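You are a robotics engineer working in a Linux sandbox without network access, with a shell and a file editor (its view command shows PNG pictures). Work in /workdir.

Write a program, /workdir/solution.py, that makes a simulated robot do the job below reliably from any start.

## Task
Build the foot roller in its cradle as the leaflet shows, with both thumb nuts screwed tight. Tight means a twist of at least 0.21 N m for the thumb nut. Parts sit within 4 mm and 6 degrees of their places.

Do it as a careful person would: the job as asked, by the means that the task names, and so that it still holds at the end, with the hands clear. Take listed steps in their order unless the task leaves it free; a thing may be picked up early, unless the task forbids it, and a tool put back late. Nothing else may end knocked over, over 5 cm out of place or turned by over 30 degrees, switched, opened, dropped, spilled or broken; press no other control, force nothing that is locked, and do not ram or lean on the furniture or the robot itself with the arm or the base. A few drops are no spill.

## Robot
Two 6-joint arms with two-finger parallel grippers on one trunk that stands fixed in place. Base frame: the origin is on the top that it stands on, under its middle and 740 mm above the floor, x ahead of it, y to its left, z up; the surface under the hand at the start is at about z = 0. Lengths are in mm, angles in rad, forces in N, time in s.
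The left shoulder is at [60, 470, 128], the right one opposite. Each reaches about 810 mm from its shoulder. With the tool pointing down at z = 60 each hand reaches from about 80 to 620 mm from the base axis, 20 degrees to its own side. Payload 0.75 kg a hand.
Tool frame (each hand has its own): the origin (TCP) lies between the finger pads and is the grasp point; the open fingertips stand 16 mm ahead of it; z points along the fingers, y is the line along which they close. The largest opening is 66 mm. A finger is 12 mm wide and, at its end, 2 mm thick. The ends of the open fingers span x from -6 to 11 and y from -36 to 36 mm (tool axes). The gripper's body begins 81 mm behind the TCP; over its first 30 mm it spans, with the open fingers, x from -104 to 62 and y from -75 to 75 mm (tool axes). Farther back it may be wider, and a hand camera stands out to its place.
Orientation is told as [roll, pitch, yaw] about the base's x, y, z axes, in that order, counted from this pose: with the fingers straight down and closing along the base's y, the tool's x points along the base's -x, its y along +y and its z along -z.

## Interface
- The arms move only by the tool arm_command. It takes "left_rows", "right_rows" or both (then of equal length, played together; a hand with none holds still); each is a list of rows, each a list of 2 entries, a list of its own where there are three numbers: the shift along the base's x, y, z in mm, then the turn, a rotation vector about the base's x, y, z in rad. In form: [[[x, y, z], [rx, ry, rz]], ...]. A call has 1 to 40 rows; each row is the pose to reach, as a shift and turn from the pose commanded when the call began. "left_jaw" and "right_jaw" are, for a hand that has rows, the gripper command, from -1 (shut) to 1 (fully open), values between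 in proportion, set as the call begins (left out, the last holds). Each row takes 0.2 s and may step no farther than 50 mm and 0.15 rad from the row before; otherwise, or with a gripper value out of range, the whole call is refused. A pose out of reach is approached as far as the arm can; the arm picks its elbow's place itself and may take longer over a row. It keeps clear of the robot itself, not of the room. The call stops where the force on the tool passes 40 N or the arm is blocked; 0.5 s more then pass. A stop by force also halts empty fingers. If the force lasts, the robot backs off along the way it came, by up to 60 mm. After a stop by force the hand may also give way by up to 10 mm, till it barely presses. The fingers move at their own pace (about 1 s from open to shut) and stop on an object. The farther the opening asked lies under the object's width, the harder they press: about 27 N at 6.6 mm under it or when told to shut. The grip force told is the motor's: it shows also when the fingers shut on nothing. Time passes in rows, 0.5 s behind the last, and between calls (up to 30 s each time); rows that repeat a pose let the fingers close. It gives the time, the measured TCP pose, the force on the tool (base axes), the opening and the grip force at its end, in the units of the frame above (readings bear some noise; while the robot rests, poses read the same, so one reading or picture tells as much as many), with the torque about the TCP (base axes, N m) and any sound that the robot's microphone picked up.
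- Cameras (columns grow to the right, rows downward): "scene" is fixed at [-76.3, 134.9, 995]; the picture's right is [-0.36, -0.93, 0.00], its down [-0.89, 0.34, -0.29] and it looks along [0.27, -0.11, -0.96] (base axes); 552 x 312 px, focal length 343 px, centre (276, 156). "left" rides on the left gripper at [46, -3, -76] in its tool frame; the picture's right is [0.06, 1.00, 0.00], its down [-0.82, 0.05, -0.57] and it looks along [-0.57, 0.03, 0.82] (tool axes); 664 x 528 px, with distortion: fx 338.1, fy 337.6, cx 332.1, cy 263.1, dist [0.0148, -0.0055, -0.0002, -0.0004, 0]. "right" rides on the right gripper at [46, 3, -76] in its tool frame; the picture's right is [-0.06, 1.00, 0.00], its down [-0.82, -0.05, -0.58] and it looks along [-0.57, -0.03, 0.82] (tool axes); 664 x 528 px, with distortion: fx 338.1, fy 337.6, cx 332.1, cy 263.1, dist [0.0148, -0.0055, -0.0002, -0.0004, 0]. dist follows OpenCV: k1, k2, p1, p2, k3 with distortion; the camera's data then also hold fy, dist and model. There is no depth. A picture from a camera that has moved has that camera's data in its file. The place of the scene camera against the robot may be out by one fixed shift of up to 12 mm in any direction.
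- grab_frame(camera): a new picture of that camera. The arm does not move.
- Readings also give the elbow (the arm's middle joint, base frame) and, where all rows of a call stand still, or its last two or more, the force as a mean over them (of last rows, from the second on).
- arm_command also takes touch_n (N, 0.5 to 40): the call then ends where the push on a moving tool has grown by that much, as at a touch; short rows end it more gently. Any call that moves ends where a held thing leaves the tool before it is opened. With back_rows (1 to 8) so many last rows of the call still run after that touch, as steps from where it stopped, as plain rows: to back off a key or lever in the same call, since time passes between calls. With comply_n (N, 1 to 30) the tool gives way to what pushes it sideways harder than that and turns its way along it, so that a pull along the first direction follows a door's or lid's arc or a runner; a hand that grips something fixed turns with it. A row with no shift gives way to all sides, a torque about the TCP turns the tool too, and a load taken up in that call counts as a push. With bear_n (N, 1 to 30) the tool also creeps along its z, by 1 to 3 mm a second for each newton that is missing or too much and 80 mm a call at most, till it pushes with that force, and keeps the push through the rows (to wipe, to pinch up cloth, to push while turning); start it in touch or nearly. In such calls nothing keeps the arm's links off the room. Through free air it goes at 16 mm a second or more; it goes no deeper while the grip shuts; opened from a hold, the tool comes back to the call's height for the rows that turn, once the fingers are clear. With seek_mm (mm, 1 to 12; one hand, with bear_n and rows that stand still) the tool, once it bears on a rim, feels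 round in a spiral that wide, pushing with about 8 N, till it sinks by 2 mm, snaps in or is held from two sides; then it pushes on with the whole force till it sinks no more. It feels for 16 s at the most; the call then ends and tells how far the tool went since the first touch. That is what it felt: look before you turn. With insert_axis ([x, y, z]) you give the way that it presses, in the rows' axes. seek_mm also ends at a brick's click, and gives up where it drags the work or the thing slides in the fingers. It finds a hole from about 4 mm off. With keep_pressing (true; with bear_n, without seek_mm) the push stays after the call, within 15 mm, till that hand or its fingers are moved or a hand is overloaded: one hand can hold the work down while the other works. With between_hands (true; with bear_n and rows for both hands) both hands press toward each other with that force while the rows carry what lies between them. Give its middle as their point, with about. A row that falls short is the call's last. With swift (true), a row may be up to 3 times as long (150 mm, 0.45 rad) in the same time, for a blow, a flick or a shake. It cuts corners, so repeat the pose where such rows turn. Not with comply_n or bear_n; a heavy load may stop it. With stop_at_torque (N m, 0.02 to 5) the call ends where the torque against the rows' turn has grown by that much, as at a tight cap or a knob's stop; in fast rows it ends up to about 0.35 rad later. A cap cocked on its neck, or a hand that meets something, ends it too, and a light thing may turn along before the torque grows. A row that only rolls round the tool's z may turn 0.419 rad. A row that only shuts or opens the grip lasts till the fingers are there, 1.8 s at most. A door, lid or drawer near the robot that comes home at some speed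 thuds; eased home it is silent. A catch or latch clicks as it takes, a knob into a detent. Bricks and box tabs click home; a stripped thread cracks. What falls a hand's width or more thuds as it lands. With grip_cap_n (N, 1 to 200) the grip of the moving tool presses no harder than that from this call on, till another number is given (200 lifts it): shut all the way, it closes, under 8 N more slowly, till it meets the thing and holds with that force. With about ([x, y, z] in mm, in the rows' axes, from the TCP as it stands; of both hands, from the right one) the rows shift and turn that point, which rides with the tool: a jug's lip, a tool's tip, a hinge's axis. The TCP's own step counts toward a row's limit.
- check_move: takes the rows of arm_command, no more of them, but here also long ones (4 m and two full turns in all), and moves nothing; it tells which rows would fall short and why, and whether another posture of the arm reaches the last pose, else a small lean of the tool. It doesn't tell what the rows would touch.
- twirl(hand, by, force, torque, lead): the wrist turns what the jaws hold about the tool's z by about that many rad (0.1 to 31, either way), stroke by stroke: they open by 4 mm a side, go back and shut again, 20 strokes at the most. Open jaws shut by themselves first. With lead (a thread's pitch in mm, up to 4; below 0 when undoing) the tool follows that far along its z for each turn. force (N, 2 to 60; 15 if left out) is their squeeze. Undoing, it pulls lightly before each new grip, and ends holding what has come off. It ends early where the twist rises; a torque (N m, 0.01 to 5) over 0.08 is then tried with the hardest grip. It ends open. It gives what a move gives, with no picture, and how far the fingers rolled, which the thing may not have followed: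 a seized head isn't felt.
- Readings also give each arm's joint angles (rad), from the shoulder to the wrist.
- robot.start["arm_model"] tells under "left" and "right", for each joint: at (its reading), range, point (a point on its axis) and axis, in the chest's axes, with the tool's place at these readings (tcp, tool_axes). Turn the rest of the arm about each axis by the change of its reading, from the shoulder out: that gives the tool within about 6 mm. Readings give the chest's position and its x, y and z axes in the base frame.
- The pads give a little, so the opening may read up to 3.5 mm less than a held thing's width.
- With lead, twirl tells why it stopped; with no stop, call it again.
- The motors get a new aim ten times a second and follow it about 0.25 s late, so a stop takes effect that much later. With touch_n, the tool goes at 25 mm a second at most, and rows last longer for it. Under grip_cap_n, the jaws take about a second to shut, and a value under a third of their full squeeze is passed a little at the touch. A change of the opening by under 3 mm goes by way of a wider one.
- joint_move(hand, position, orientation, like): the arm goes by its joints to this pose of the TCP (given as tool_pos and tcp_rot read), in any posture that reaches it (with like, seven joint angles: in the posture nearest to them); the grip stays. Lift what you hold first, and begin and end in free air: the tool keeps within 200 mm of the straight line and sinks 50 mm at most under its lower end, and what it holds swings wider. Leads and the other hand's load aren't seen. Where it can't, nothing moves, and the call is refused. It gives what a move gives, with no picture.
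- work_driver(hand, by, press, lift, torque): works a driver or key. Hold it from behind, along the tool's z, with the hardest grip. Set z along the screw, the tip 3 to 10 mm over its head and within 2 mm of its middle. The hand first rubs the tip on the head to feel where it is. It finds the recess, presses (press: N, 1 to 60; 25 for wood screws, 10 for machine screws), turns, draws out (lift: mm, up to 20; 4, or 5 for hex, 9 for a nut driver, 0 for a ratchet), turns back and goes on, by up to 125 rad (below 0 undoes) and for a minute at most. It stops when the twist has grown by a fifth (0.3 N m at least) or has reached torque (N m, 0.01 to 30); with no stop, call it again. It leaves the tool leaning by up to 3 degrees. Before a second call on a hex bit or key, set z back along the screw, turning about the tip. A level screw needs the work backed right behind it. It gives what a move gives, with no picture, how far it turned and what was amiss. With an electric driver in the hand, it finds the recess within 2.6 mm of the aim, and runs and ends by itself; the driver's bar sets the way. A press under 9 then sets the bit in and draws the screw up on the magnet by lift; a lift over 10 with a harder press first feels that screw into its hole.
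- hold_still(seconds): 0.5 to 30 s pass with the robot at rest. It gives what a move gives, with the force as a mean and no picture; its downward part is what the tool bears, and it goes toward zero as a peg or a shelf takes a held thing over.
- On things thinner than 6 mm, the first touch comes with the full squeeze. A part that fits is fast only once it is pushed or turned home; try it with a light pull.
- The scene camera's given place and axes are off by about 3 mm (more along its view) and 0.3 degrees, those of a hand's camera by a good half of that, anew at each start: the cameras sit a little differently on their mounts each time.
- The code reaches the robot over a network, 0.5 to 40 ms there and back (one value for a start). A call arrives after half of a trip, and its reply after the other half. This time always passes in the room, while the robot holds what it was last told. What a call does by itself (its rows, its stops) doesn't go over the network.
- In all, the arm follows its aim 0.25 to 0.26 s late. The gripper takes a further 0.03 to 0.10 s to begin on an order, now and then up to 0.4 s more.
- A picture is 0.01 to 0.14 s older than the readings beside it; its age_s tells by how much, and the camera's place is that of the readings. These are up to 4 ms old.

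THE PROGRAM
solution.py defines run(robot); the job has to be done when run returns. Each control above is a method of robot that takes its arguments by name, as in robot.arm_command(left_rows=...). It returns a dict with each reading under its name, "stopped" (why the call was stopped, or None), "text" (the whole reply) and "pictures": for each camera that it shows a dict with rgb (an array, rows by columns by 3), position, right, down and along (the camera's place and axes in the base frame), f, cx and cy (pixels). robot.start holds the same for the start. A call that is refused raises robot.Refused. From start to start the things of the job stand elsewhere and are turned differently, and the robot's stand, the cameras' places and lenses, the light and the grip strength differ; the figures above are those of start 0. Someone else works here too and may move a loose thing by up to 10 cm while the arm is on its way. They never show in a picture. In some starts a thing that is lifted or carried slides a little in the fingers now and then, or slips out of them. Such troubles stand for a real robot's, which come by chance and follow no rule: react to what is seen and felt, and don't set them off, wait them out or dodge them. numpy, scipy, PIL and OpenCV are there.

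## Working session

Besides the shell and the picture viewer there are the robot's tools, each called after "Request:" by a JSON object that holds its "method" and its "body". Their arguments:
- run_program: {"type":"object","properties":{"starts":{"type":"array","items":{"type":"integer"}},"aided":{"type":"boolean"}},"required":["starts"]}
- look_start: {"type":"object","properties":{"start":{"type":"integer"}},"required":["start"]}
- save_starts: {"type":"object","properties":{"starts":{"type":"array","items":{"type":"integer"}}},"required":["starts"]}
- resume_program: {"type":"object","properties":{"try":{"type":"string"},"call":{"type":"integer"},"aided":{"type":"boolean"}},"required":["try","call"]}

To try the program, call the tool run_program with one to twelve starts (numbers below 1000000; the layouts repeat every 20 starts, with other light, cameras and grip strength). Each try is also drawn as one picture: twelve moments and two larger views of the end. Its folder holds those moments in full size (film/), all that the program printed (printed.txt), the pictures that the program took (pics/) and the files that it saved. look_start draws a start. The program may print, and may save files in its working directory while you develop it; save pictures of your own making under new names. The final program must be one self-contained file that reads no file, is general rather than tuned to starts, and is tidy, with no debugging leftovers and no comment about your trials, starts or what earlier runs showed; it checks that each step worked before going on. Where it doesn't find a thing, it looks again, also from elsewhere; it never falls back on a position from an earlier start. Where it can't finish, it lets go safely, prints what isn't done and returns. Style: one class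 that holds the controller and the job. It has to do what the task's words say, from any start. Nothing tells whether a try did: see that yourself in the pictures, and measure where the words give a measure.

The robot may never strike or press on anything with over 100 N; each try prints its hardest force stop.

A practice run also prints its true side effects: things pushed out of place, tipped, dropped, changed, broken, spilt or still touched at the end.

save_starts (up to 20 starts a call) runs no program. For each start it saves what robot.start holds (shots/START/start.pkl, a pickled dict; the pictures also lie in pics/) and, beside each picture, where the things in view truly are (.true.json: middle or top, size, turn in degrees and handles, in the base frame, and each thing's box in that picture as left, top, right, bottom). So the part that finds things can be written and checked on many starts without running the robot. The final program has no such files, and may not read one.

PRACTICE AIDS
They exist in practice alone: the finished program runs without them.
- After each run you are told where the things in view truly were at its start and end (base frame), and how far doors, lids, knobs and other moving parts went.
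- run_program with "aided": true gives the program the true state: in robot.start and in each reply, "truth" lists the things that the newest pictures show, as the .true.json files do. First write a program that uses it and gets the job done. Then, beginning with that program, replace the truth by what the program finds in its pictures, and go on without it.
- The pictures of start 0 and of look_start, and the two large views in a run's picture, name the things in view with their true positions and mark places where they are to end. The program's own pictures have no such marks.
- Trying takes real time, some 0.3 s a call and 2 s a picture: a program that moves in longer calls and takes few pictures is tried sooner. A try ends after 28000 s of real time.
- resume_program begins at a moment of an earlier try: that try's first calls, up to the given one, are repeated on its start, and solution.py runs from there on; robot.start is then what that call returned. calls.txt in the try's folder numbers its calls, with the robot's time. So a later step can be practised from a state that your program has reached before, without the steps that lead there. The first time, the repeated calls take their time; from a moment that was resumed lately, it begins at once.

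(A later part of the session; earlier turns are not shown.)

```bash
cd /workdir && cat dev/src/c_room.py dev/src/d_ctrl.py
```

```text
# ---- Keeping clear: obstacles are balls (x, y, z, radius), the hand is a set of boxes

HAND_BALLS = np.array([(0, 0, -20, 50), (0, 40, -95, 50), (0, -40, -95, 50), (-75, 0, -118, 50),
                       (0, 0, -190, 55)], float)


def balls_along(a, b, radius):
    a, b = np.asarray(a, float), np.asarray(b, float)
    places = np.linspace(a, b, int(norm(b - a) / max(radius, 6)) + 2)
    return np.c_[places, np.full(len(places), radius)]


def balls_over(corner, side_a, side_b, step):
    rows = np.linspace(corner, np.add(corner, side_b), int(norm(side_b) / step) + 2)
    places = np.concatenate([np.linspace(row, row + side_a, int(norm(side_a) / step) + 2)
                             for row in rows])
    return np.c_[places, np.full(len(places), 1.0)]


def slab_balls(half, top):
    return balls_over((-half[0], -half[1], top), (2 * half[0], 0, 0), (0, 2 * half[1], 0), 13)


def placed_balls(T, balls):
    return np.c_[apply(T, balls[:, :3]), balls[:, 3]]


def part_balls(kind):
    if kind == "cheek":
        return slab_balls(CHEEK_HALF, CHEEK_THICK)
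    if kind == "axle":
        return balls_along(6 * UP, (AXLE_LENGTH - 5) * UP, 6)
    ring = np.c_[(RADIUS[kind] - 6) * spokes(9), np.full(9, 6)]
    return np.concatenate([ring + (0, 0, z, 0) for z in np.arange(HEIGHT[kind] - 5, 0, -13)])


def frame_balls():
    balls = [slab_balls(CRADLE_HALF, CRADLE_TOP), slab_balls(np.add(CHEEK_HALF, 8), DECK - 3)]
    for x in (-POST_AT, POST_AT):
        balls += [balls_along((x, 0, DECK), (x, 0, POST_TOP - 5), 8.5),
                  balls_along((x, 0, POST_TOP), (x, 0, STUD_TOP - 2), 3.5)]
    return np.concatenate(balls)


def leaflet_balls():
    half, top = LEAFLET_WIDTH / 2, np.array([LEAFLET_LEAN, 0, LEAFLET_HEIGHT])
    props = [balls_along(share * top + (0, y, 0), (195, y, 0), 8)
             for y in (-half, half) for share in (0, 0.25, 0.5, 0.75)]
    return np.concatenate([balls_over((0, -half, 0), (0, LEAFLET_WIDTH, 0), top, 18)] + props)


def mast_balls():
    return np.concatenate([balls_along((0, 0, 10), (0, 0, 55), 50),
                           balls_along((0, 0, 70), (-130, -20, 600), 26)])


def wall_balls():
    corner, height = (BACK_WALL, -SIDE_WALL, 10), (0, 0, 500)
    return np.concatenate([balls_over(corner, (-800, 0, 0), height, 25),
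                           balls_over(corner, (0, 1300, 0), height, 25)])


def hand_boxes(opening):
    """Boxes (low corner, high corner) round the fingers, camera, gripper and wrist."""
    boxes = [((33, -14, -92), (60, 14, -66)), ((-36, -76, -118), (36, 76, -81)),
             ((-116, -34, -146), (-36, 34, -92)), ((-38, -36, -235), (38, 36, -118))]
    for z, z_end, wide, thick in ((4, 16, 8, 6), (-10, 4, 12, 11), (-28, -10, 18, 16),
                                  (-45, -28, 24, 20), (-81, -45, 29, 22)):
        for side in (1, -1):
            low, high = sorted((side * opening / 2, side * (opening / 2 + thick)))
            boxes.append(((2.3 - wide, low, z), (2.3 + wide, high, z_end)))
    return np.array(boxes, float)


def part_boxes(kind):
    x, y = CHEEK_HALF if kind == "cheek" else (RADIUS[kind],) * 2
    return np.array([((-x, -y, 0), (x, y, HEIGHT[kind]))])


def clearance(boxes, T, balls):
    """The least distance, up to 40 mm, between boxes in the frame T and the balls."""
    local = (balls[:, :3] - T[:3, 3]) @ T[:3, :3]
    margin = 40 + balls[:, 3:]
    near = ((local > boxes[:, 0].min(0) - margin) & (local < boxes[:, 1].max(0) + margin)).all(1)
    beyond = np.maximum(boxes[:, 0] - local[near, None], local[near, None] - boxes[:, 1])
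    distance = norm(np.maximum(beyond, 0), axis=2) + np.minimum(beyond.max(2), 0)
    return (distance - balls[near, 3:]).min(initial=40.0)


def lowest(boxes, T):
    """The height of the lowest corner of boxes in the frame T."""
    return (boxes * T[2, :3]).min(1).sum(1).min() + T[2, 3]


def middle(part):
    return apply(part.pose, HEIGHT[part.kind] / 2 * UP)


def resting(kind, pitch):
    """The pose of a part that is pitched along x and touches the table, its middle at the origin."""
    T = pose(axes=rot((0, pitch, 0))) @ pose(-HEIGHT[kind] / 2 * UP)
    return shifted(T, -lowest(part_boxes(kind), T) * UP)


def rests(kind):
    """Poses to try for a fallen part whose patch lies along the x axis, as (pose, propped up)."""
    level, quarters = np.pi / 2, np.arange(8 if kind == "nut" else 4) * np.pi / 4
    if kind in ("axle", "cheek"):
        flat, slopes = (level, (0, -0.2, 0.2, -0.4, 0.4)) if kind == "axle" else (0, (0, -0.1, 0.1))
        ways = [(shift, 0, flat, slope) for slope in slopes for shift in (0, -16, 16)]
    else:
        ways = [(0, 0, end, 0) for end in quarters[::4]]
        ways += [(0, yaw, level, slope) for yaw in quarters for slope in (0, -0.2, 0.2)]
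    return [(flat_pose(shift, 0, yaw) @ resting(kind, pitch + slope), slope != 0)
            for shift, yaw, pitch, slope in ways]


def slab_corners(T, half, top):
    return apply(T, [(x * half[0], y * half[1], z) for x in (-1, 1) for y in (-1, 1)
                     for z in (0, top)])


def part_corners(part):
    return slab_corners(part.pose, part_boxes(part.kind)[0, 1], HEIGHT[part.kind])


def grip_on(kind, yaw, lean):
    """The tool's pose in the frame of the upright part that it grips."""
    pads, height = GRIP[kind]
    axes = tool_axes(yaw, lean)
    return pose(height * UP - axes @ pads, axes)


def grip_poses(kind, at, lean):
    """Tool poses that grip a part, leant so far from its axis; with no lean given, by its ends."""
    if lean is None:
        turns = [tool_axes(heading(at[:, 2]) + side * np.pi / 2, swing)
                 for side in (-1, 1) for swing in (0, -0.3, 0.3, -0.6, 0.6)]
        centre = apply(at, HEIGHT[kind] / 2 * UP)
        return [pose(centre - axes @ GRIP[kind][0], axes) for axes in turns]
    step = np.pi if kind == "cheek" or lies(at) else np.pi / 16
    return [at @ grip_on(kind, yaw, lean) for yaw in np.arange(0, 6.2, step)]


def ways_to_grip(part, spot):
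    """Poses of a part, and leans of the hand, for taking it to a spot (None: to the frame).

    A part is turned up or over by a hand that leans half of the way at either end of the carry.
    """
    if tilt(part.pose) < 0.4:
        leans = TABLE_LEANS if spot is not None else (0.0,) if part.kind == "nut" else LEANS
        return [(part.pose, lean) for lean in leans]
    if spot is None and part.kind != "axle":
        return []
    ends, goal = [part.pose], 0 if spot is None else tilt(spot)
    if part.kind != "nut":
        ends.append(part.pose @ pose(HEIGHT[part.kind] * UP, rot((np.pi, 0, 0))))
    ways = [(at, side * ((tilt(at) + goal) / 2 + more))
            for more in (0, -0.1, 0.1, -0.2, 0.2) for side in (-1, 1) for at in ends]
    if goal and lies(part.pose) and part.kind != "axle":
        ways.append((part.pose, None))
    return ways


def by_ends(grip):
    return abs(grip[2, 1]) > 0.7


def grip_width(kind, grip):
    return HEIGHT[kind] if by_ends(grip) else 2 * RADIUS[kind]


def jaw_gap(kind, grip):
    return min(grip_width(kind, grip) + 20, FULL_OPENING)


def centred(in_tool, kind):
    """A part's pose in the tool frame after the shut pads have squared it between them."""
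    pads, across = apply(in_tool, GRIP[kind][1] * UP), in_tool[:3, 1]
    if by_ends(inv(in_tool)):
        pads, across = apply(in_tool, HEIGHT[kind] / 2 * UP), in_tool[:3, 2]
    elif kind != "cheek":
        across = unit(np.eye(3)[1] - in_tool[1, 2] * in_tool[:3, 2])
    turn = np.cross(across, (0, np.sign(across[1]), 0))
    return nudged(in_tool, np.r_[0, -pads[1], 0, turn], pads)


class FootRollerBuilder:
    """The controller of both arms and the job that they do."""

    def __init__(self, robot):
        self.robot = robot
        self.reading = robot.start
        chest = np.array(robot.start["chest position"])
        self.shoulder = {hand: chest.round() + robot.start["arm_model"][hand]["point"][1]
                         for hand in HANDS}
        self.joint_error = {hand: np.zeros(6) for hand in HANDS}
        self.mount_error = {hand: np.zeros(6) for hand in HANDS}
        self.mounts = {hand: [] for hand in HANDS}      # the camera in the tool frame, as read
        self.aim = {hand: self.unsagged(hand) for hand in HANDS}    # the pose last commanded
        self.unsure = set(HANDS)                        # hands whose aim is only guessed
        self.sightings = []                             # camera poses measured against the frame
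        self.frame = self.holder = self.leaflet = None
        self.loose = []                                 # parts seen lying about
        self.last_seen = {}                             # where a part of a kind was lost sight of
        self.held = dict.fromkeys(HANDS)
        self.on_stud = None                             # how the nut now on a stud was gripped
        self.built = []                                 # parts that sit in their places

    # ---- Where the hands are

    def read_tool(self, hand):
        turn = Rotation.from_euler("xyz", self.reading[hand + "_tcp_rot"]).as_matrix()
        return pose(self.reading[hand + "_tool_pos"], turn @ FINGERS_DOWN)

    def read_joints(self, hand):
        return inverse(self.shoulder[hand], self.read_tool(hand))

    def tool(self, hand):
        """Where the tool truly is."""
        return forward(self.shoulder[hand], self.read_joints(hand) + self.joint_error[hand])

    def joints_for(self, hand, tool):
        """What the joints read when the tool truly is there."""
        return inverse(self.shoulder[hand], tool) - self.joint_error[hand]

    def opening(self, hand):
        return self.reading[hand + "_opening"]

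    def mount(self, hand):
        mean = np.mean(self.mounts[hand], 0)
        return pose(mean[:3, 3], Rotation.from_matrix(mean[:3, :3]).as_matrix())

    def bearing(self, hand, point):
        return heading(np.asarray(point)[:2] - self.shoulder[hand][:2])

    def elbow_free(self, hand, tool):
        """Whether the elbow stays off the side wall, which may stand close by the shoulder."""
        wall = self.shoulder["right"][1] - 95 if self.frame is None else self.frame[1, 3] - SIDE_WALL
        return link_poses(self.shoulder[hand], inverse(self.shoulder[hand], tool))[2][1, 3] > wall + 75

    def reaches(self, hand, tool, spare=0.0):
        q = self.joints_for(hand, tool)
        return (WRIST_SPAN[0] < stretch(self.shoulder[hand], tool) < WRIST_SPAN[1] - spare
                and q[1] < 1.18 and abs(q[3]) < 1.4 and 0.3 < q[4] < 2.14
                and abs(q[5]) < ROLL_RANGE and self.elbow_free(hand, tool))

    # ---- Moving

    def unsagged(self, hand):
        """The aim that would put the tool where it is, were there no friction or load."""
        q = self.read_joints(hand)
        return forward(self.shoulder[hand], q - sag(q))

    def preload(self, hand):
        """How far friction, or what it bears on, holds the tool up."""
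        return self.unsagged(hand)[2, 3] - self.aim[hand][2, 3]

    def command(self, hand, aims, opening=None, **options):
        """Plays poses for the motors to aim at, a row each."""
        if opening is not None:
            options[hand + "_jaw"] = float(np.clip(2 * opening / FULL_OPENING - 1, -1, 1))
        for first in range(0, len(aims), 40):
            batch = aims[first:first + 40]
            rows = [gap(self.aim[hand], aim).reshape(2, 3).tolist() for aim in batch]
            self.reading = self.robot.arm_command(**{hand + "_rows": rows}, **options)
            self.aim[hand] = batch[-1]
            for l in self.reading['text'].split('\n'):#DEV
                if any(w in l for w in('sound','heard','leant','thud','crack','slid')):LOG('NOTE',l)#DEV
            if self.reading["stopped"]:
                LOG('STOPPED',self.reading['stopped'],self.tool(hand)[:3,3])#DEV
                self.aim[hand] = self.unsagged(hand)
                self.unsure.add(hand)
                raise RuntimeError(self.reading["stopped"])

    def regain_aim(self, hand):
        """Commands the guessed aim outright, in free air, so that it is exactly known again."""
        aim = self.within_reach(hand, self.aim[hand])
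        angles = Rotation.from_matrix(aim[:3, :3] @ FINGERS_DOWN).as_euler("xyz")
        self.unsure.discard(hand)
        try:
            self.reading = self.robot.joint_move(
                hand=hand, position=aim[:3, 3].tolist(), orientation=angles.tolist(),
                like=self.reading[hand + "_joint angles"])
        except self.robot.Refused:
            LOG('REFUSED joint_move')#DEV
            return
        self.aim[hand] = self.unsagged(hand) if self.reading["stopped"] else aim
        LOG('regain',gap(aim,self.unsagged(hand)),self.reading['stopped'])#DEV

    def move(self, hand, *path, step=40.0, **options):
        """Takes the tool along straight lines through true poses, easing in and out."""
        corners, q_last = [self.aim[hand]], self.read_joints(hand)
        for tool in path:
            q = self.joints_for(hand, tool)
            lead = np.clip(q - q_last, -TRAIL, TRAIL)
            corners.append(forward(self.shoulder[hand], q - sag(q) + lead))
            q_last = q
        self.command(hand, paced(corners, step), **options)

    def shift_joints(self, hand, change):
        """Changes the aims of some joints; friction keeps the others nearly still."""
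        q = inverse(self.shoulder[hand], self.aim[hand])
        step = gap(forward(self.shoulder[hand], q), forward(self.shoulder[hand], q + change))
        shares = np.linspace(0, 1, int(max(norm(step[:3]) / 45, norm(step[3:]) / 0.13)) + 2)[1:]
        self.command(hand, [nudged(self.aim[hand], share * step) for share in shares])

    def levers(self, hand, point):
        return jacobian(self.shoulder[hand], self.read_joints(hand) + self.joint_error[hand], point)

    def steer(self, hand, in_tool, goal, tolerance, reach=0.0):
        """Brings a pose that rides with the tool to where sink() would take it to the goal.

        Its turn is steered too if it has points that matter at some reach from its middle.
        """
        for attempt in range(12):
            now = self.tool(hand) @ in_tool
            way = goal[:3, 3] - now[:3, 3]
            levers = self.levers(hand, now[:3, 3] + way / 2)
            miss = (way - levers[:, 1] * way[2] / levers[2, 1])[:2]
            turn = wrap(heading(goal[:, 0]) - heading(now[:, 0]), np.pi)
            allowed = tolerance * max(1, attempt / 6)
            if max(norm(miss), abs(turn) * reach) < allowed:
                break
            change = np.zeros(6)
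            change[3:5] = np.linalg.solve(levers[:2, 3:5], 0.7 * miss + 0.1 * unit(miss))
            change[5] = -(turn + 0.002 * np.sign(turn)) * (abs(turn) * reach > 0.6 * allowed)
            self.shift_joints(hand, np.clip(change, -0.02, 0.02))
        LOG('steer',attempt,miss.round(2),'turn %.1f'%(turn*reach),'z',-way[2].round(1))#DEV

    def sink(self, hand, in_tool, height, slack=1.2, push=13.0):
        """Lowers a point of the tool by the shoulder alone, to a height or till it bears on a thing.

        Gives where the point gets to.
        """
        for _ in range(5):
            point, preload = apply(self.tool(hand), in_tool), self.preload(hand)
            if point[2] < height + slack or preload > push:
                break
            lever = -self.levers(hand, point)[2, 1]
            turn = (point[2] - height) / lever + max(0, TRAIL[1] - preload / lever)
            self.shift_joints(hand, np.eye(6)[1] * turn)
        return apply(self.tool(hand), in_tool)

    def hover(self, hand, in_tool, height):
        """Raises a point of the tool if it hangs under a height."""
        for _ in range(3):
            low = height - apply(self.tool(hand), in_tool)[2]
            if low <= 0:
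                break
            rise = min(low + 1 + max(2, 6 + self.preload(hand)), 30)
            self.command(hand, [shifted(self.aim[hand], rise * UP)])

    def set_jaws(self, hand, opening, **options):
        self.command(hand, [self.aim[hand]] * 3, opening=opening, **options)

    def roll(self, hand, angle, pace=0.41, **options):
        """Turns the tool about its own axis; tells whether a rise of the twist ended that early."""
        shares = np.linspace(0, 1, int(abs(angle) / pace) + 2)[1:]
        try:
            self.command(hand, [self.aim[hand] @ flat_pose(0, 0, s * angle) for s in shares],
                         **options)
        except RuntimeError as stop:
            if "torque" not in str(stop):
                raise
            return True
        return False

    # ---- Looking

    def look(self, camera):
        """A new picture, with the camera where it truly is."""
        picture = self.robot.grab_frame(camera=camera)["pictures"][camera]
        if camera not in HANDS:
            return make_view(picture)
        tool = self.read_tool(camera)
        view = make_view(picture, tool, self.opening(camera))
        view.hand, view.read = camera, view.camera
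        if len(self.mounts[camera]) < 8:
            self.mounts[camera].append(inv(tool) @ view.read)
        self.place_camera(view)
        return view

    def place_camera(self, view):
        hand, mount = view.hand, self.mount(view.hand)
        view.joints = inverse(self.shoulder[hand], view.read @ inv(mount))
        view.tool = forward(self.shoulder[hand], view.joints + self.joint_error[hand])
        view.camera = view.tool @ nudged(mount, self.mount_error[hand])

    # ---- Calibration on the frame

    def spot_frame(self, view):
        """The frame's pose as a picture alone shows it, if it does."""
        maps = [top_down(view, likeness(view, name, width) * view.free, 20)
                for name, width in (("cheek", 0.25), ("cradle", 0.16))]
        yaws = (np.arange(0, np.pi, 0.1) if self.frame is None
                else heading(self.frame[:, 0]) + np.arange(-0.24, 0.25, 0.04))
        (score, guess), = best_matches(maps, frame_pattern, 165, yaws)
        if score < 0.25:
            return None
        fits = [fit_outline([view], frame_outline, guess @ pose(axes=rot((roll, pitch, 0))),
                            (30, 30, 30, 0.1, 0.1, 0.1), (14, 12, 9, 6, 4, 3))
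                for roll, pitch in ((0, 0), (0.09, 0), (-0.09, 0), (0, 0.09), (0, -0.09))]
        fit = max(fits, key=lambda fit: fit.count)
        return fit if fit.count > 70 and fit.share > 0.5 else None

    def note_sighting(self, view, seen_frame, rods=()):
        """Keeps the camera pose that a picture of the frame gives, with its certainty."""
        tcp = view.tool[:3, 3]
        fit = fit_outline([view], frame_outline, seen_frame, (3, 3, 3, 0.02, 0.02, 0.02),
                          (5, 3, 3), rods, pivot=tcp)
        if fit.count < 70 or fit.share < 0.55:
            return False
        covariance = (inv(fit.information + np.diag([0.01] * 3 + [100] * 3))
                      + np.diag([0.25] * 3 + [0.0012] * 3) ** 2)
        self.sightings.append(SimpleNamespace(
            hand=view.hand, joints=view.joints, camera=inv(fit.pose) @ view.camera,
            weight=inv(np.linalg.cholesky(covariance))))
        return True

    def calibrate(self):
        """Solves for the joints' and mounts' errors and the frame's place from all sightings."""
        spread = np.tile([0.025, 0.015, 0.025, 0.06, 0.04, 0.05] + [1.1] * 3 + [0.003] * 3, 2)
        mounts = {hand: self.mount(hand) for hand in HANDS}

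        def residuals(x):
            errors = dict(zip(HANDS, (x[:24] * spread).reshape(2, 2, 6)))
            to_tool = {hand: inv(nudged(mounts[hand], errors[hand][1])) for hand in HANDS}
            frame = flat_pose(x[24], x[25], x[26] / 100)
            misses = np.array([
                s.weight @ gap(forward(self.shoulder[s.hand], s.joints + errors[s.hand][0]),
                               frame @ s.camera @ to_tool[s.hand]) for s in self.sightings])
            return misses

        x = np.r_[np.concatenate([np.r_[self.joint_error[hand], self.mount_error[hand]]
                                  for hand in HANDS]) / spread,
                  self.frame[:2, 3], 100 * heading(self.frame[:, 0])]
        trust = np.ones((len(self.sightings), 1))
        for _ in range(3):
            x = least_squares(lambda x: np.r_[(trust * residuals(x)).ravel(), x[:24]], x,
                              max_nfev=5, method="trf").x
            trust = 1 / np.hypot(1, norm(residuals(x), axis=1, keepdims=True) / 4)
        for hand, errors in zip(HANDS, (x[:24] * spread).reshape(2, 2, 6)):
            self.joint_error[hand], self.mount_error[hand] = errors
        self.frame = flat_pose(x[24], x[25], x[26] / 100)
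        return norm(residuals(x), axis=1)
```

```bash
cd /workdir && cat dev/src/e_find.py
```

```text
    def view_from(self, hand, point, turn, height, lean):
        """A picture with a point just before the fingers, or None where the hand has no room."""
        axes = tool_axes(self.bearing(hand, point) + SIDE[hand] * turn, lean)
        sight, camera = axes @ unit(np.array([-0.2, 0, 1])), axes @ self.mount(hand)[:3, 3]
        for level in [height] + list(range(height + 40, 215, 40)):
            place = point + sight * (level + camera[2] - point[2]) / sight[2] - camera
            tool = self.within_reach(hand, pose(place, axes), 15)
            if (self.reaches(hand, tool)
                    and self.room_for(hand, tool, FULL_OPENING, self.obstacles(hand)) > 22):
                self.travel(hand, tool, FULL_OPENING)
                return self.look(hand)
        return None

    def views_of(self, point, angles):
        """Pictures of a point of the table from several sides, by the hand that gets there best."""
        views = []
        for hand in sorted(HANDS, key=lambda hand: -SIDE[hand] * point[1]):
            if len(views) < 2 and norm((point - self.shoulder[hand])[:2]) < 720:
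                self.park(OTHER[hand])
                views += [view for angle in angles if (view := self.view_from(hand, point, *angle))]
        return views

    def calibrate_on_frame(self, views):
        """Finds the frame in the survey's pictures, then measures it closely with each hand."""
        spotted = [(view, fit) for view in views if (fit := self.spot_frame(view))]
        if not spotted:
            return False
        best = max((fit for _, fit in spotted), key=lambda fit: fit.count)
        self.frame = flat_pose(*best.pose[:2, 3], heading(best.pose[:, 0]) % np.pi)
        for view, fit in spotted:
            self.note_sighting(view, fit.pose)
        self.calibrate()
        self.find_leaflet(views)
        for hand in HANDS:
            for angle in FRAME_VIEWS:
                view = self.view_from(hand, self.frame[:3, 3] + 40 * UP, *angle)
                if view is None:
                    continue
                views.append(view)
                fit = self.spot_frame(view)
                if fit and self.note_sighting(view, fit.pose):
                    self.calibrate()
            self.park(hand)
        self.sightings = []
        for view in views:
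            self.place_camera(view)
            self.note_sighting(view, self.frame)
        if any(sum(s.hand == hand for s in self.sightings) < 2 for hand in HANDS):
            return False
        self.calibrate()
        return True

    # ---- Finding the things

    def survey(self, stations):
        """Pictures of the table from stations high above it, by each hand on its side."""
        views = []
        for hand in HANDS:
            for station in stations:
                tool = self.station(hand, station)
                if self.room_for(hand, tool, FULL_OPENING, self.obstacles(hand)) > 25:
                    self.travel(hand, tool, FULL_OPENING)
                    views.append(self.look(hand))
            self.park(hand)
        return views

    def station(self, hand, station):
        x, y, z, yaw, lean = station
        return self.within_reach(hand, pose((x, SIDE[hand] * y, z),
                                            tool_axes(SIDE[hand] * yaw, lean)))

    def park(self, hand):
        tool = self.station(hand, PARKED)
        if norm(gap(self.tool(hand), tool)[:3]) > 30:
            self.travel(hand, tool)

    def merged_map(self, views, name, width, height, masks):
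        """The top-down map of a colour, as the mean over the pictures that show each place."""
        maps = sum(top_down(view, np.dstack([likeness(view, name, width) * mask, mask]), height)
                   for view, mask in zip(views, masks))
        return maps[..., 0] / np.maximum(maps[..., 1], 1)

    def find_leaflet(self, views):
        for view in views:
            self.place_camera(view)
        paper = self.merged_map(views, "paper", 0.13, 0, [view.free for view in views])
        (score, found), = best_matches([paper], leaflet_pattern, 250, np.arange(-0.8, 0.81, 0.04))
        if score > 0.3:
            self.leaflet = fit_outline(views, leaflet_outline, found, (8, 12, 0.1, 1e-4, 1e-4, 0.03),
                                       (22, 14, 8), slack=4.0).pose

    def open_table(self, view, with_holder=True):
        """The mask of a picture's parts that show none of the frame, leaflet and holder."""
        mask = view.free.copy()
        hulls = [slab_corners(self.frame, CRADLE_HALF, 16)]
        hulls += [slab_corners(self.frame @ pose((x, 0, 0)), (8, 8), STUD_TOP)
                  for x in (-POST_AT, POST_AT)]
        hulls += [part_corners(part) for part in self.built]
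        if self.leaflet is not None:
            hulls.append(apply(self.leaflet, [(k * LEAFLET_LEAN, y * LEAFLET_WIDTH / 2,
                                               k * LEAFLET_HEIGHT)
                                              for k in (0, 1) for y in (-1, 1)]))
        if with_holder and self.holder is not None:
            hulls.append(slab_corners(self.holder, HOLDER_HALF, HOLDER_TOP))
            hulls += [part_corners(part) for part in self.known("axle")]
        for hull in hulls:
            blank(mask, view, view.camera, hull, margin=2)
        return mask

    def find_holder(self, views):
        """Finds the holder and tells which axles stand in it."""
        masks = [self.open_table(view, with_holder=False) for view in views]
        wood = self.merged_map(views, "holder", 0.15, HOLDER_TOP, masks)
        (score, guess), = best_matches([wood], slab_pattern(HOLDER_HALF), 105,
                                       np.arange(0, np.pi, 0.06))
        if score < 0.3:
            return []
        self.holder = fit_outline(views, holder_outline, guess, (5, 5, 0.3, 0.002, 0.002, 0.08),
                                  (8, 5, 3)).pose
        axles = []
        for k in (-1, 0, 1):
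            guess = self.holder @ pose((k * HOLDER_PITCH, 0, HOLDER_FLOOR))
            fit = fit_outline(views, stocked_axle_outline, guess, (2, 2, 0.3, 0.01, 0.01, 0.001),
                              (8, 5, 3), slack=2.0)
            if fit.share > 0.33:
                axles.append(SimpleNamespace(kind="axle", pose=fit.pose, score=fit.share))
        return axles

    def find_parts(self, views, kind):
        """Parts of a kind that stand on the table in these pictures, the surest first."""
        if kind == "axle":
            return self.find_holder(views)
        seen = []
        for view in views:
            like = likeness(view, kind, 0.24) * self.open_table(view)
            maps = [top_down(view, like, HEIGHT[kind])]
            if kind == "cheek":
                guesses = best_matches(maps, slab_pattern(CHEEK_HALF), 125,
                                       np.arange(0, np.pi, 0.08))
            else:
                guesses = best_matches(maps, disc_pattern(kind), 27, count=8)
            for score, guess in guesses:
                if score > 0.25 and (part := self.confirm_part(view, kind, guess)):
                    seen.append(part)
        parts = []
        for part in sorted(seen, key=lambda part: -part.score):
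            same = [p for p in parts if norm(gap(p.pose, part.pose)[:2]) < 26]
            if same:
                same[0].score += part.score
            else:
                parts.append(part)
        return sorted(parts, key=lambda part: -part.score)

    def confirm_part(self, view, kind, guess):
        """The part, if its outline fits the picture near the guess."""
        distance = norm(guess[:3, 3] - view.camera[:3, 3])
        fit = fit_outline([view], part_outline(kind), guess,
                          (6, 6, 1.0, 0.003, 0.003, 0.1 if kind == "cheek" else 0.001),
                          [int(reach * 250 / distance) + 2 for reach in (7, 4, 2, 1)],
                          slack=0.7 + 150 / distance)
        if fit.count < 35 or fit.share < 0.6:
            return None
        return SimpleNamespace(kind=kind, pose=fit.pose, share=fit.share, count=fit.count,
                               score=(fit.share - 0.5) * min(1, fit.count / 60) * 300 / distance)

    def strays(self, views, kind):
        """Flat poses of the patches that could be a part of a kind and are no known thing."""
        masks = [self.open_table(view) for view in views]
        for view, mask in zip(views, masks):
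            for part in self.loose:
                blank(mask, view, view.camera, part_corners(part))
        half = CHEEK_HALF if kind == "cheek" else (HEIGHT[kind] / 2, RADIUS[kind])
        seen = self.merged_map(views, kind, 0.24, np.clip(RADIUS[kind], 10, 16), masks)
        found = best_matches([np.maximum(seen + 0.5, 0) * (seen != 0)], patch_pattern(half),
                             norm(half) + 20, np.arange(0, np.pi, 5 / half[0]), count=3,
                             apart=half[0] + 20)
        LOG('strays',kind,[(round(s,2),g[:2,3]) for s,g in found])#DEV
        return [guess for score, guess in found if score > 0.12]

    def fit_stray(self, views, kind, guess):
        """The part in the pose that fits the pictures best near a guess, if any does."""
        rods = sum((part_rods(part.kind, part.pose, 0) for part in self.loose + self.built), [])
        fits = []
        for rest, propped in rests(kind):
            spread = (8, 8, 8, 1e-3, 0.1, 0.3) if propped else (8, 8, 0.2, 1e-3, 1e-3, 0.3)
            fit = fit_outline(views, part_outline(kind), guess @ rest, spread, (18, 12, 7, 4, 3),
                              rods, apply(guess @ rest, HEIGHT[kind] / 2 * UP), guess[:3, :3], 1.8)
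            fits.append((fit.count * fit.share * (0.8 if propped else 1), fit))
        _, fit = max(fits, key=lambda entry: entry[0])
        LOG('stray',kind,fit.count,fit.share,'tilt %.0f'%np.degrees(tilt(fit.pose)),apply(fit.pose,HEIGHT[kind]/2*UP),TRUTH(kind,fit.pose[:3,3]))#DEV
        for i,v in enumerate(views):SHOW('stray%d'%i,v,(part_outline(kind),fit.pose,rods))#DEV
        if fit.count < 40 or fit.share < 0.5:
            return None
        sunk = max(0, -lowest(part_boxes(kind), fit.pose) - 1)
        return SimpleNamespace(kind=kind, pose=shifted(fit.pose, sunk * UP), score=fit.share)

    # ---- Keeping clear

    def obstacles(self, hand, without=(), other_hand=True):
        """Everything known that this hand must not touch."""
        balls = [mast_balls(), [(*self.shoulder[hand][:2], 20, 85)]]
        if self.frame is not None:
            balls.append(placed_balls(pose(self.frame[:3, 3]), wall_balls()))
        if other_hand:
            balls.append(placed_balls(self.tool(OTHER[hand]), HAND_BALLS))
        for T, own in ((self.frame, frame_balls), (self.leaflet, leaflet_balls),
                       (self.holder, lambda: slab_balls(HOLDER_HALF, HOLDER_TOP))):
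            if T is not None:
                balls.append(placed_balls(T, own()))
        balls += [placed_balls(part.pose, part_balls(part.kind)) for part in self.loose + self.built
                  if not any(part is other_part for other_part in without)]
        return np.concatenate(balls)

    def room_for(self, hand, tool, opening, balls):
        """The clearance that the hand, and what it holds, would have at a pose."""
        room, held = clearance(hand_boxes(opening), tool, balls), self.held[hand]
        if held:
            room = min(room, clearance(part_boxes(held.kind), tool @ held.in_tool, balls))
        return room

    def within_reach(self, hand, tool, spare=4.0):
        """The pose, leant and shifted as far as the arm's length and the elbow's room demand."""
        outward = unit((tool[:3, 3] - self.shoulder[hand]) * (1, 1, 0))
        for _ in range(40):
            if stretch(self.shoulder[hand], tool) > WRIST_SPAN[1] - spare:
                tool = nudged(tool, np.r_[-1.5 * outward, 0.02 * np.cross(outward, UP)])
            elif outward[1] > 0 and not self.elbow_free(hand, tool):
                tool = shifted(tool, 4 * outward)
            else:
                break
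        return tool

    def swing(self, hand, start, goal, height, pull):
        """Poses along an arc round the shoulder at a height, drawn in by pull at its middle."""
        centre = self.shoulder[hand] * (1, 1, 0)
        ends = []
        for tool in (start, goal):
            bearing = self.bearing(hand, tool[:3, 3])
            turn = rot(-bearing * UP) @ tool[:3, :3] @ FINGERS_DOWN
            lean = np.cross(UP, turn[:, 2])
            lean = unit(lean) * tilt(turn)
            spin = heading((rot(-lean) @ turn)[:, 0])
            ends.append(np.r_[bearing, norm((tool[:3, 3] - centre)[:2]), spin, lean])
        change = ends[1] - ends[0]
        count = int(max(norm(gap(start, goal)[:2]) / 24, norm(change[2:]) / 0.115)) + 2
        path = []
        for share in np.linspace(0, 1, count):
            bearing, radius, spin, *lean = ends[0] + share * change
            radius = max(radius - pull * np.sin(np.pi * share) ** 2, min(radius, 170))
            turn = rot(bearing * UP)
            path.append(self.within_reach(hand, pose(
                centre + turn @ (radius, 0, height), turn @ rot(lean) @ tool_axes(spin))))
        return path

    def travel(self, hand, goal, opening=None):
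        """Up, over and down to a pose, by the lowest way that is well clear of everything."""
        start, balls = self.tool(hand), self.obstacles(hand)
        width = max(self.opening(hand), opening or 0)
        level = min(start[2, 3], goal[2, 3]) if norm(gap(start, goal)[:2]) < 1 else max(
            start[2, 3], goal[2, 3])
        best = None
        for rise, pull in [(rise, pull) for pull in (0, 70) for rise in range(0, 240, 20)]:
            if rise and level + rise > 320:
                continue
            path = self.swing(hand, start, goal, level + rise, pull)
            room = min(self.room_for(hand, tool, width, balls) for tool in path)
            if best is None or room > best[0] + 2:
                best = room, path
            if room > min(18, 6 + norm(gap(start, goal)[:3]) / 4):
                break
        self.move(hand, *best[1], goal, opening=opening)
```

```bash
cd /workdir && cat dev/src/f_handle.py
```

```text
    # ---- Planning grips

    def table_grip(self, hand, kind, at, lean, balls, least=4.0):
        """The best grip, as (merit, grip), for a part that rests on the table or in the holder."""
        bearing, options = self.bearing(hand, at[:3, 3]), []
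        for tool in grip_poses(kind, at, lean):
            tool[2, 3] += max(0, 0.8 - apply(tool, finger_hulls(0)[0])[:, 2].min())
            boxes = hand_boxes(jaw_gap(kind, inv(at) @ tool))
            way = [tool, tool @ pose(-50 * UP), shifted(tool, 50 * UP)]
            turn = abs(wrap(heading(tool[:, 1]) - np.pi / 2 - bearing))
            if (turn < 2.5 and tool[2, 2] < -0.5 and lowest(boxes[:4], tool) > 6
                    and all(self.reaches(hand, stop, 2) for stop in way)):
                way += [shifted(stop, 25 * UP) for stop in way]
                room = min(clearance(boxes, stop, balls) for stop in way)
                if room > least:
                    options.append((min(room, 16) - 2 * turn - 6 * tool[2, 2], inv(at) @ tool))
        return max(options, key=lambda option: option[0], default=None)

    def seat_grip(self, hand, kind, place, lean, balls):
        """The best grip, as (merit, grip), for putting a part at its place on the frame."""
        seat = self.frame @ pose(place)
        inward = 0.0 if SIDE[hand] * seat[1, 0] < 0 else np.pi
        turns = np.arange(-2, 2.9, 0.4) if abs(lean) > 0.5 else (0.0, 0.2, 0.4)
        top = GATES[kind][0][0] - place[2] + 16
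        options = []
        for turn in turns[:1] if kind == "cheek" else turns:
            grip = grip_on(kind, inward + SIDE[hand] * turn, lean)
            over = shifted(seat @ grip, top * UP)
            if self.reaches(hand, seat @ grip) and self.reaches(hand, over):
                fall = self.free_fall(kind, seat @ grip, balls)
                if fall <= (45 if kind in ("roller", "bead") else 0):
                    strain = max(0, stretch(self.shoulder[hand], over) - 570)
                    options.append((-fall / 10 - 3 * abs(turn) - strain / 4, grip))
        return max(options, key=lambda option: option[0], default=None)

    def free_fall(self, kind, seated, balls):
        """How far over its seated pose the hand has to stop and open."""
        boxes = hand_boxes(2 * RADIUS[kind] + 10)
        return next((rise + 3 for rise in range(60, -1, -3)
                     if clearance(boxes, shifted(seated, rise * UP), balls) < 4), 0)

    def plan_carry(self, hand, part, place, spot, without):
        """Ways for a hand to take a part to a place on the frame, or to a spot on the table."""
        kind, balls = part.kind, self.obstacles(hand, [part, *without], other_hand=False)
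        plans = []
        for at, lean in ways_to_grip(part, spot):
            pick = self.table_grip(hand, kind, at, lean, balls)
            put = pick and (self.seat_grip(hand, kind, place, lean, balls) if spot is None
                            else self.table_grip(hand, kind, spot, lean, balls))
            if put:
                merit = pick[0] + put[0] - (0 if lies(at) else 30 * abs(lean))
                plans.append(SimpleNamespace(hand=hand, part=part, at=at, spot=spot, pick=pick[1],
                                             put=put[1], merit=merit))
            if len(plans) == 3:
                break
        return plans

    def best_plan(self, parts, place=None, spot=None, without=()):
        plans = [plan for part in parts for hand in HANDS
                 for plan in self.plan_carry(hand, part, place, spot, without)]
        return max(plans, key=lambda plan: plan.merit, default=None)

    def free_spots(self, part, lying):
        """Poses for a part on the bare table between the arms, the best first."""
        balls = self.obstacles("left", without=[part], other_hand=False)
        long = part.kind in ("cheek", "axle")
        half = np.add(CHEEK_HALF if long else (RADIUS[part.kind],) * 2, 20)
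        boxes = np.array([[(*-half, 0), (*half, 170)]])
        spots = [flat_pose(x, y, yaw) for x in range(110, 440, 30) for y in range(-360, 361, 30)
                 for yaw in (np.arange(0, np.pi, np.pi / 4) if long or lying else (0,))]
        rooms = [clearance(boxes, spot, balls) for spot in spots]
        merits = [room - 0.05 * norm(spot[:2, 3] - part.pose[:2, 3]) - 0.1 * abs(spot[1, 3])
                  for room, spot in zip(rooms, spots)]
        rest = resting(part.kind, np.pi / 2 * lying)
        return [spots[index] @ rest for index in np.argsort(merits)[::-1] if rooms[index] > 0]

    def plan_relay(self, parts, place):
        """How to set one of the parts down where a hand can take it further.

        That is upright if it can be, else lying so that it can be turned up next.
        """
        for lying in (False, True):
            for part in sorted(parts, key=lambda part: abs(part.pose[1, 3])):
                if tilt(part.pose) < 0.4 if lying else part.kind == "axle":
                    continue
                for spot in self.free_spots(part, lying)[:120]:
                    there = SimpleNamespace(kind=part.kind, pose=spot)
                    upright = pose(spot[:3, 3] * (1, 1, 0)) if lying and part.kind != "axle" else None
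                    plan = self.best_plan([part], spot=spot)
                    onward = plan and self.best_plan([there], place, upright, [part])
                    if onward and self.reaches(onward.hand,
                                               shifted(onward.at @ onward.pick, 50 * UP), 12):
                        return plan
        return None

    # ---- Picking up and setting down

    def follow_holder(self, view):
        """Notes how far the holder, and the axles in it, have shifted."""
        fit = fit_outline([view], holder_outline, self.holder, (5, 5, 0.3, 1e-3, 1e-3, 0.05),
                          (24, 14, 7, 4), slack=1.8)
        LOG('holder',fit.count,fit.share,gap(self.holder,fit.pose))#DEV
        if fit.count > 15 and fit.share > 0.5:
            change, self.holder = fit.pose @ inv(self.holder), fit.pose
            for part in self.known("axle"):
                part.pose = part.pose if lies(part.pose) else change @ part.pose

    def look_closely(self, hand, part):
        """Looks at a part from just above its grip, to see where exactly it is by now."""
        view = self.look(hand)
        stocked = part.kind == "axle" and not lies(part.pose)
        if stocked:
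            self.follow_holder(view)
        outline = stocked_axle_outline if stocked else part_outline(part.kind)
        turn = 0.06 if part.kind == "cheek" or lies(part.pose) else 1e-3
        fit = fit_outline([view], outline, part.pose, (4, 4, 0.4, 1e-3, 1e-3, turn),
                          (18, 12, 7, 4, 3), pivot=middle(part), slack=1.8)
        LOG('close',part.kind,fit.count,fit.share,gap(part.pose,fit.pose)[:3],fit.pose[:3,3],TRUTH(part.kind,fit.pose[:3,3]))#DEV
        SHOW('close',view,(outline,fit.pose,()))#DEV
        if fit.count < 15 or fit.share < (0.3 if stocked else 0.45):
            self.forget(part)
            raise RuntimeError(f"the {part.kind} is not where it was")
        part.pose = fit.pose

    def touch_down(self, hand, tool, in_tool):
        """Brings the tool from just above a pose down to it, minding one of its points."""
        goal = tool @ pose(in_tool)
        self.steer(hand, pose(in_tool), goal, 1.0)
        if self.sink(hand, in_tool, goal[2, 3])[2] > goal[2, 3] + 5:
            raise RuntimeError("something is in the way over the table")

    def pick(self, plan):
        """Comes down on a part, looking on the way, grips it and lifts it clear."""
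        hand, part, kind = plan.hand, plan.part, plan.part.kind
        LOG('PLAN',kind,hand,'tilt %.2f lean %.2f %.2f'%(tilt(plan.at),np.pi-tilt(plan.at@plan.pick),plan.pick[2,0]),by_ends(plan.pick),plan.at[:2,3],plan.spot is not None and (plan.spot[:2,3],round(tilt(plan.spot),2)))#DEV
        part.pose = plan.at
        self.park(OTHER[hand])
        self.travel(hand, part.pose @ plan.pick @ pose(-(60 if kind == "axle" else 50) * UP),
                    FULL_OPENING)
        self.look_closely(hand, part)
        self.move(hand, shifted(part.pose @ plan.pick, 7 * UP), step=14,
                  opening=jaw_gap(kind, plan.pick))
        self.look_closely(hand, part)
        plan.at, tool = part.pose, part.pose @ plan.pick
        self.touch_down(hand, tool, GRIP[kind][0])
        self.set_jaws(hand, 0, grip_cap_n=200)
        LOG('grip',gap(tool,self.tool(hand))[:3],self.opening(hand),self.reading[hand+'_finger_force'])#DEV
        self.forget(part)
        self.held[hand] = SimpleNamespace(
            kind=kind, plan=plan, in_tool=centred(inv(self.tool(hand)) @ part.pose, kind))
        self.check_hold(hand)
        self.move(hand, shifted(tool, 45 * UP), step=9)
        self.check_hold(hand)

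    def set_down(self, hand, spot, grip):
        """Puts the held part on a spot of the table."""
        held = self.held[hand]
        self.travel(hand, self.carrying(hand, shifted(spot, 45 * UP), grip))
        self.measure_held(hand, self.look(hand))
        self.move(hand, self.carrying(hand, shifted(spot, 7 * UP), grip), step=14)
        self.touch_down(hand, self.carrying(hand, spot, grip), held.in_tool[:3, 3])
        self.loose.append(SimpleNamespace(kind=held.kind, pose=spot, score=1.0))
        self.let_go(hand, self.tool(hand)[2, 3] + 55)

    def check_hold(self, hand):
        if not self.holds(hand):
            raise RuntimeError(f"the {self.held[hand].kind} is not in the fingers")

    def holds(self, hand):
        held = self.held[hand]
        return bool(held) and -5 < self.opening(hand) - grip_width(held.kind, held.plan.pick) < 3

    def held_pose(self, hand):
        return self.tool(hand) @ self.held[hand].in_tool

    # ---- Putting a part in its place

    def assembly_outline(self, eye):
        return frame_outline(eye, [(part.kind, part.place) for part in self.built])

    def measure_held(self, hand, view):
        """Measures how the part sits in the fingers; tells whether the picture showed that."""
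        self.check_hold(hand)
        held = self.held[hand]
        pads = apply(view.tool, GRIP[held.kind][0])
        fits = [fit_outline([view], part_outline(held.kind), view.tool @ held.in_tool,
                            (2 * wide, 0.7, 1.5 * wide, 0.005, 0.03 * wide, 0.005),
                            reaches, pivot=pads, axes=view.tool[:3, :3], slack=1.8)
                for wide, reaches in ((1, (10, 6, 4, 3)), (3, (36, 28, 20, 12, 8, 5, 3)))]
        fit = fits[1] if fits[1].count > 1.1 * fits[0].count else fits[0]
        LOG('held',[f.count for f in fits],fit.share,gap(held.in_tool,inv(view.tool)@fit.pose)*[1,1,1,1e3,1e3,1e3],fit.pose[:3,3],TRUTH(held.kind,fit.pose[:3,3]))#DEV
        if fit.share > 0.45:
            held.in_tool = inv(view.tool) @ fit.pose
        return fit.share > 0.45

    def sight(self, hand, entry):
        """Measures the held part, and the frame as this hand has it, in one picture."""
        view = self.look(hand)
        if not self.measure_held(hand, view):
            raise RuntimeError(f"the {self.held[hand].kind} sits askew in the fingers")
        rods = part_rods(self.held[hand].kind, self.held_pose(hand), 1.5)
        fit = fit_outline([view], self.assembly_outline, self.frame,
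                          (0.8, 0.8, 0.4, 0.002, 0.002, 0.003), (6, 4, 3), rods,
                          pivot=apply(self.frame, entry))
        LOG('sight',fit.count,fit.share,apply(fit.pose,entry)-apply(self.frame,entry),gap(self.frame,fit.pose)[3:]*1e3)#DEV
        SHOW('sight',view,(part_outline(self.held[hand].kind),self.held_pose(hand),()),(self.assembly_outline,fit.pose,rods))#DEV
        return fit.pose if fit.count > 30 and fit.share > 0.45 else self.frame

    def carrying(self, hand, at, grip):
        """The tool's pose that puts the held part at a pose, turned about it as in the grip."""
        held = self.held[hand]
        R = grip @ held.in_tool
        turn = np.arctan2(R[1, 0] - R[0, 1], R[0, 0] + R[1, 1])
        if held.kind == "cheek":
            turn = np.pi * round(turn / np.pi)
        return at @ flat_pose(0, 0, turn) @ inv(held.in_tool)

    def lower_in(self, plan, place):
        """Carries the held part over its place and feels it through its gates."""
        hand, kind = plan.hand, plan.part.kind
        entry = np.r_[place[:2], GATES[kind][0][0]]
        ahead = -unit(plan.put[:3, 0] * (1, 1, 0))
        lookout = entry + LOOKOUT[kind][0] * ahead + LOOKOUT[kind][1] * UP
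        self.travel(hand, self.within_reach(
            hand, self.carrying(hand, self.frame @ pose(lookout), plan.put)))
        frame = self.sight(hand, entry)
        self.move(hand, self.carrying(hand, frame @ pose(entry + 14 * UP), plan.put), step=14)
        depth = 2.0 if kind == "nut" else 3.5
        for height, catch in GATES[kind]:
            gate, misses = frame @ pose((*place[:2], height)), []
            while self.held_pose(hand)[2, 3] > height - depth or misses:
                self.move(hand, self.carrying(hand, shifted(gate, 7 * UP), plan.put), step=8)
                self.hover(hand, self.held[hand].in_tool[:3, 3], height + 3)
                if misses:
                    self.measure_held(hand, self.look(hand))
                in_tool, aim = self.held[hand].in_tool, next_try(misses, catch)
                self.steer(hand, in_tool, gate @ pose(aim), 0.45 * catch, POST_AT * (kind == "cheek"))
                landing = apply(inv(gate), self.sink(hand, in_tool[:3, 3], height - depth - 2.4, 2.4))
                LOG('sunk',aim[:2],landing,tilt(self.held_pose(hand)),self.preload(hand),TRUTH(kind,gate[:3,3]))#DEV
                if landing[2] < -depth:
                    break
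                misses.append(landing)
                if len(misses) > 9:
                    raise RuntimeError(f"the {kind} does not go in")
        if kind == "nut":
            return frame
        seated = self.carrying(hand, frame @ pose(place), plan.put)
        fall = self.free_fall(kind, seated, self.obstacles(hand))
        self.move(hand, shifted(seated, fall * UP), step=8)
        if self.sink(hand, self.held[hand].in_tool[:3, 3], place[2] + fall)[2] > place[2] + fall + 4:
            raise RuntimeError(f"the {kind} does not go down to its place")
        LOG('down',fall,(inv(frame@pose(place))@self.held_pose(hand))[:3,3],self.preload(hand),TRUTH(kind,self.held_pose(hand)[:3,3]))#DEV
        return frame

    def rise(self, hand, height):
        tool = self.tool(hand)
        if tool[2, 3] < height - 5:
            way = [shifted(tool, share * (height - tool[2, 3]) * UP) for share in (0.3, 0.6, 1)]
            self.move(hand, *[self.within_reach(hand, stop, 0) for stop in way], step=20)

    def let_go(self, hand, height):
        """Opens the fingers a little and rises straight to a height."""
        easing = shifted(self.aim[hand], np.clip(self.preload(hand) - 3, 0, 30) * UP)
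        self.command(hand, [easing] * 3, opening=min(self.opening(hand) + 14, FULL_OPENING))
        self.held[hand] = None
        self.rise(hand, height)
```

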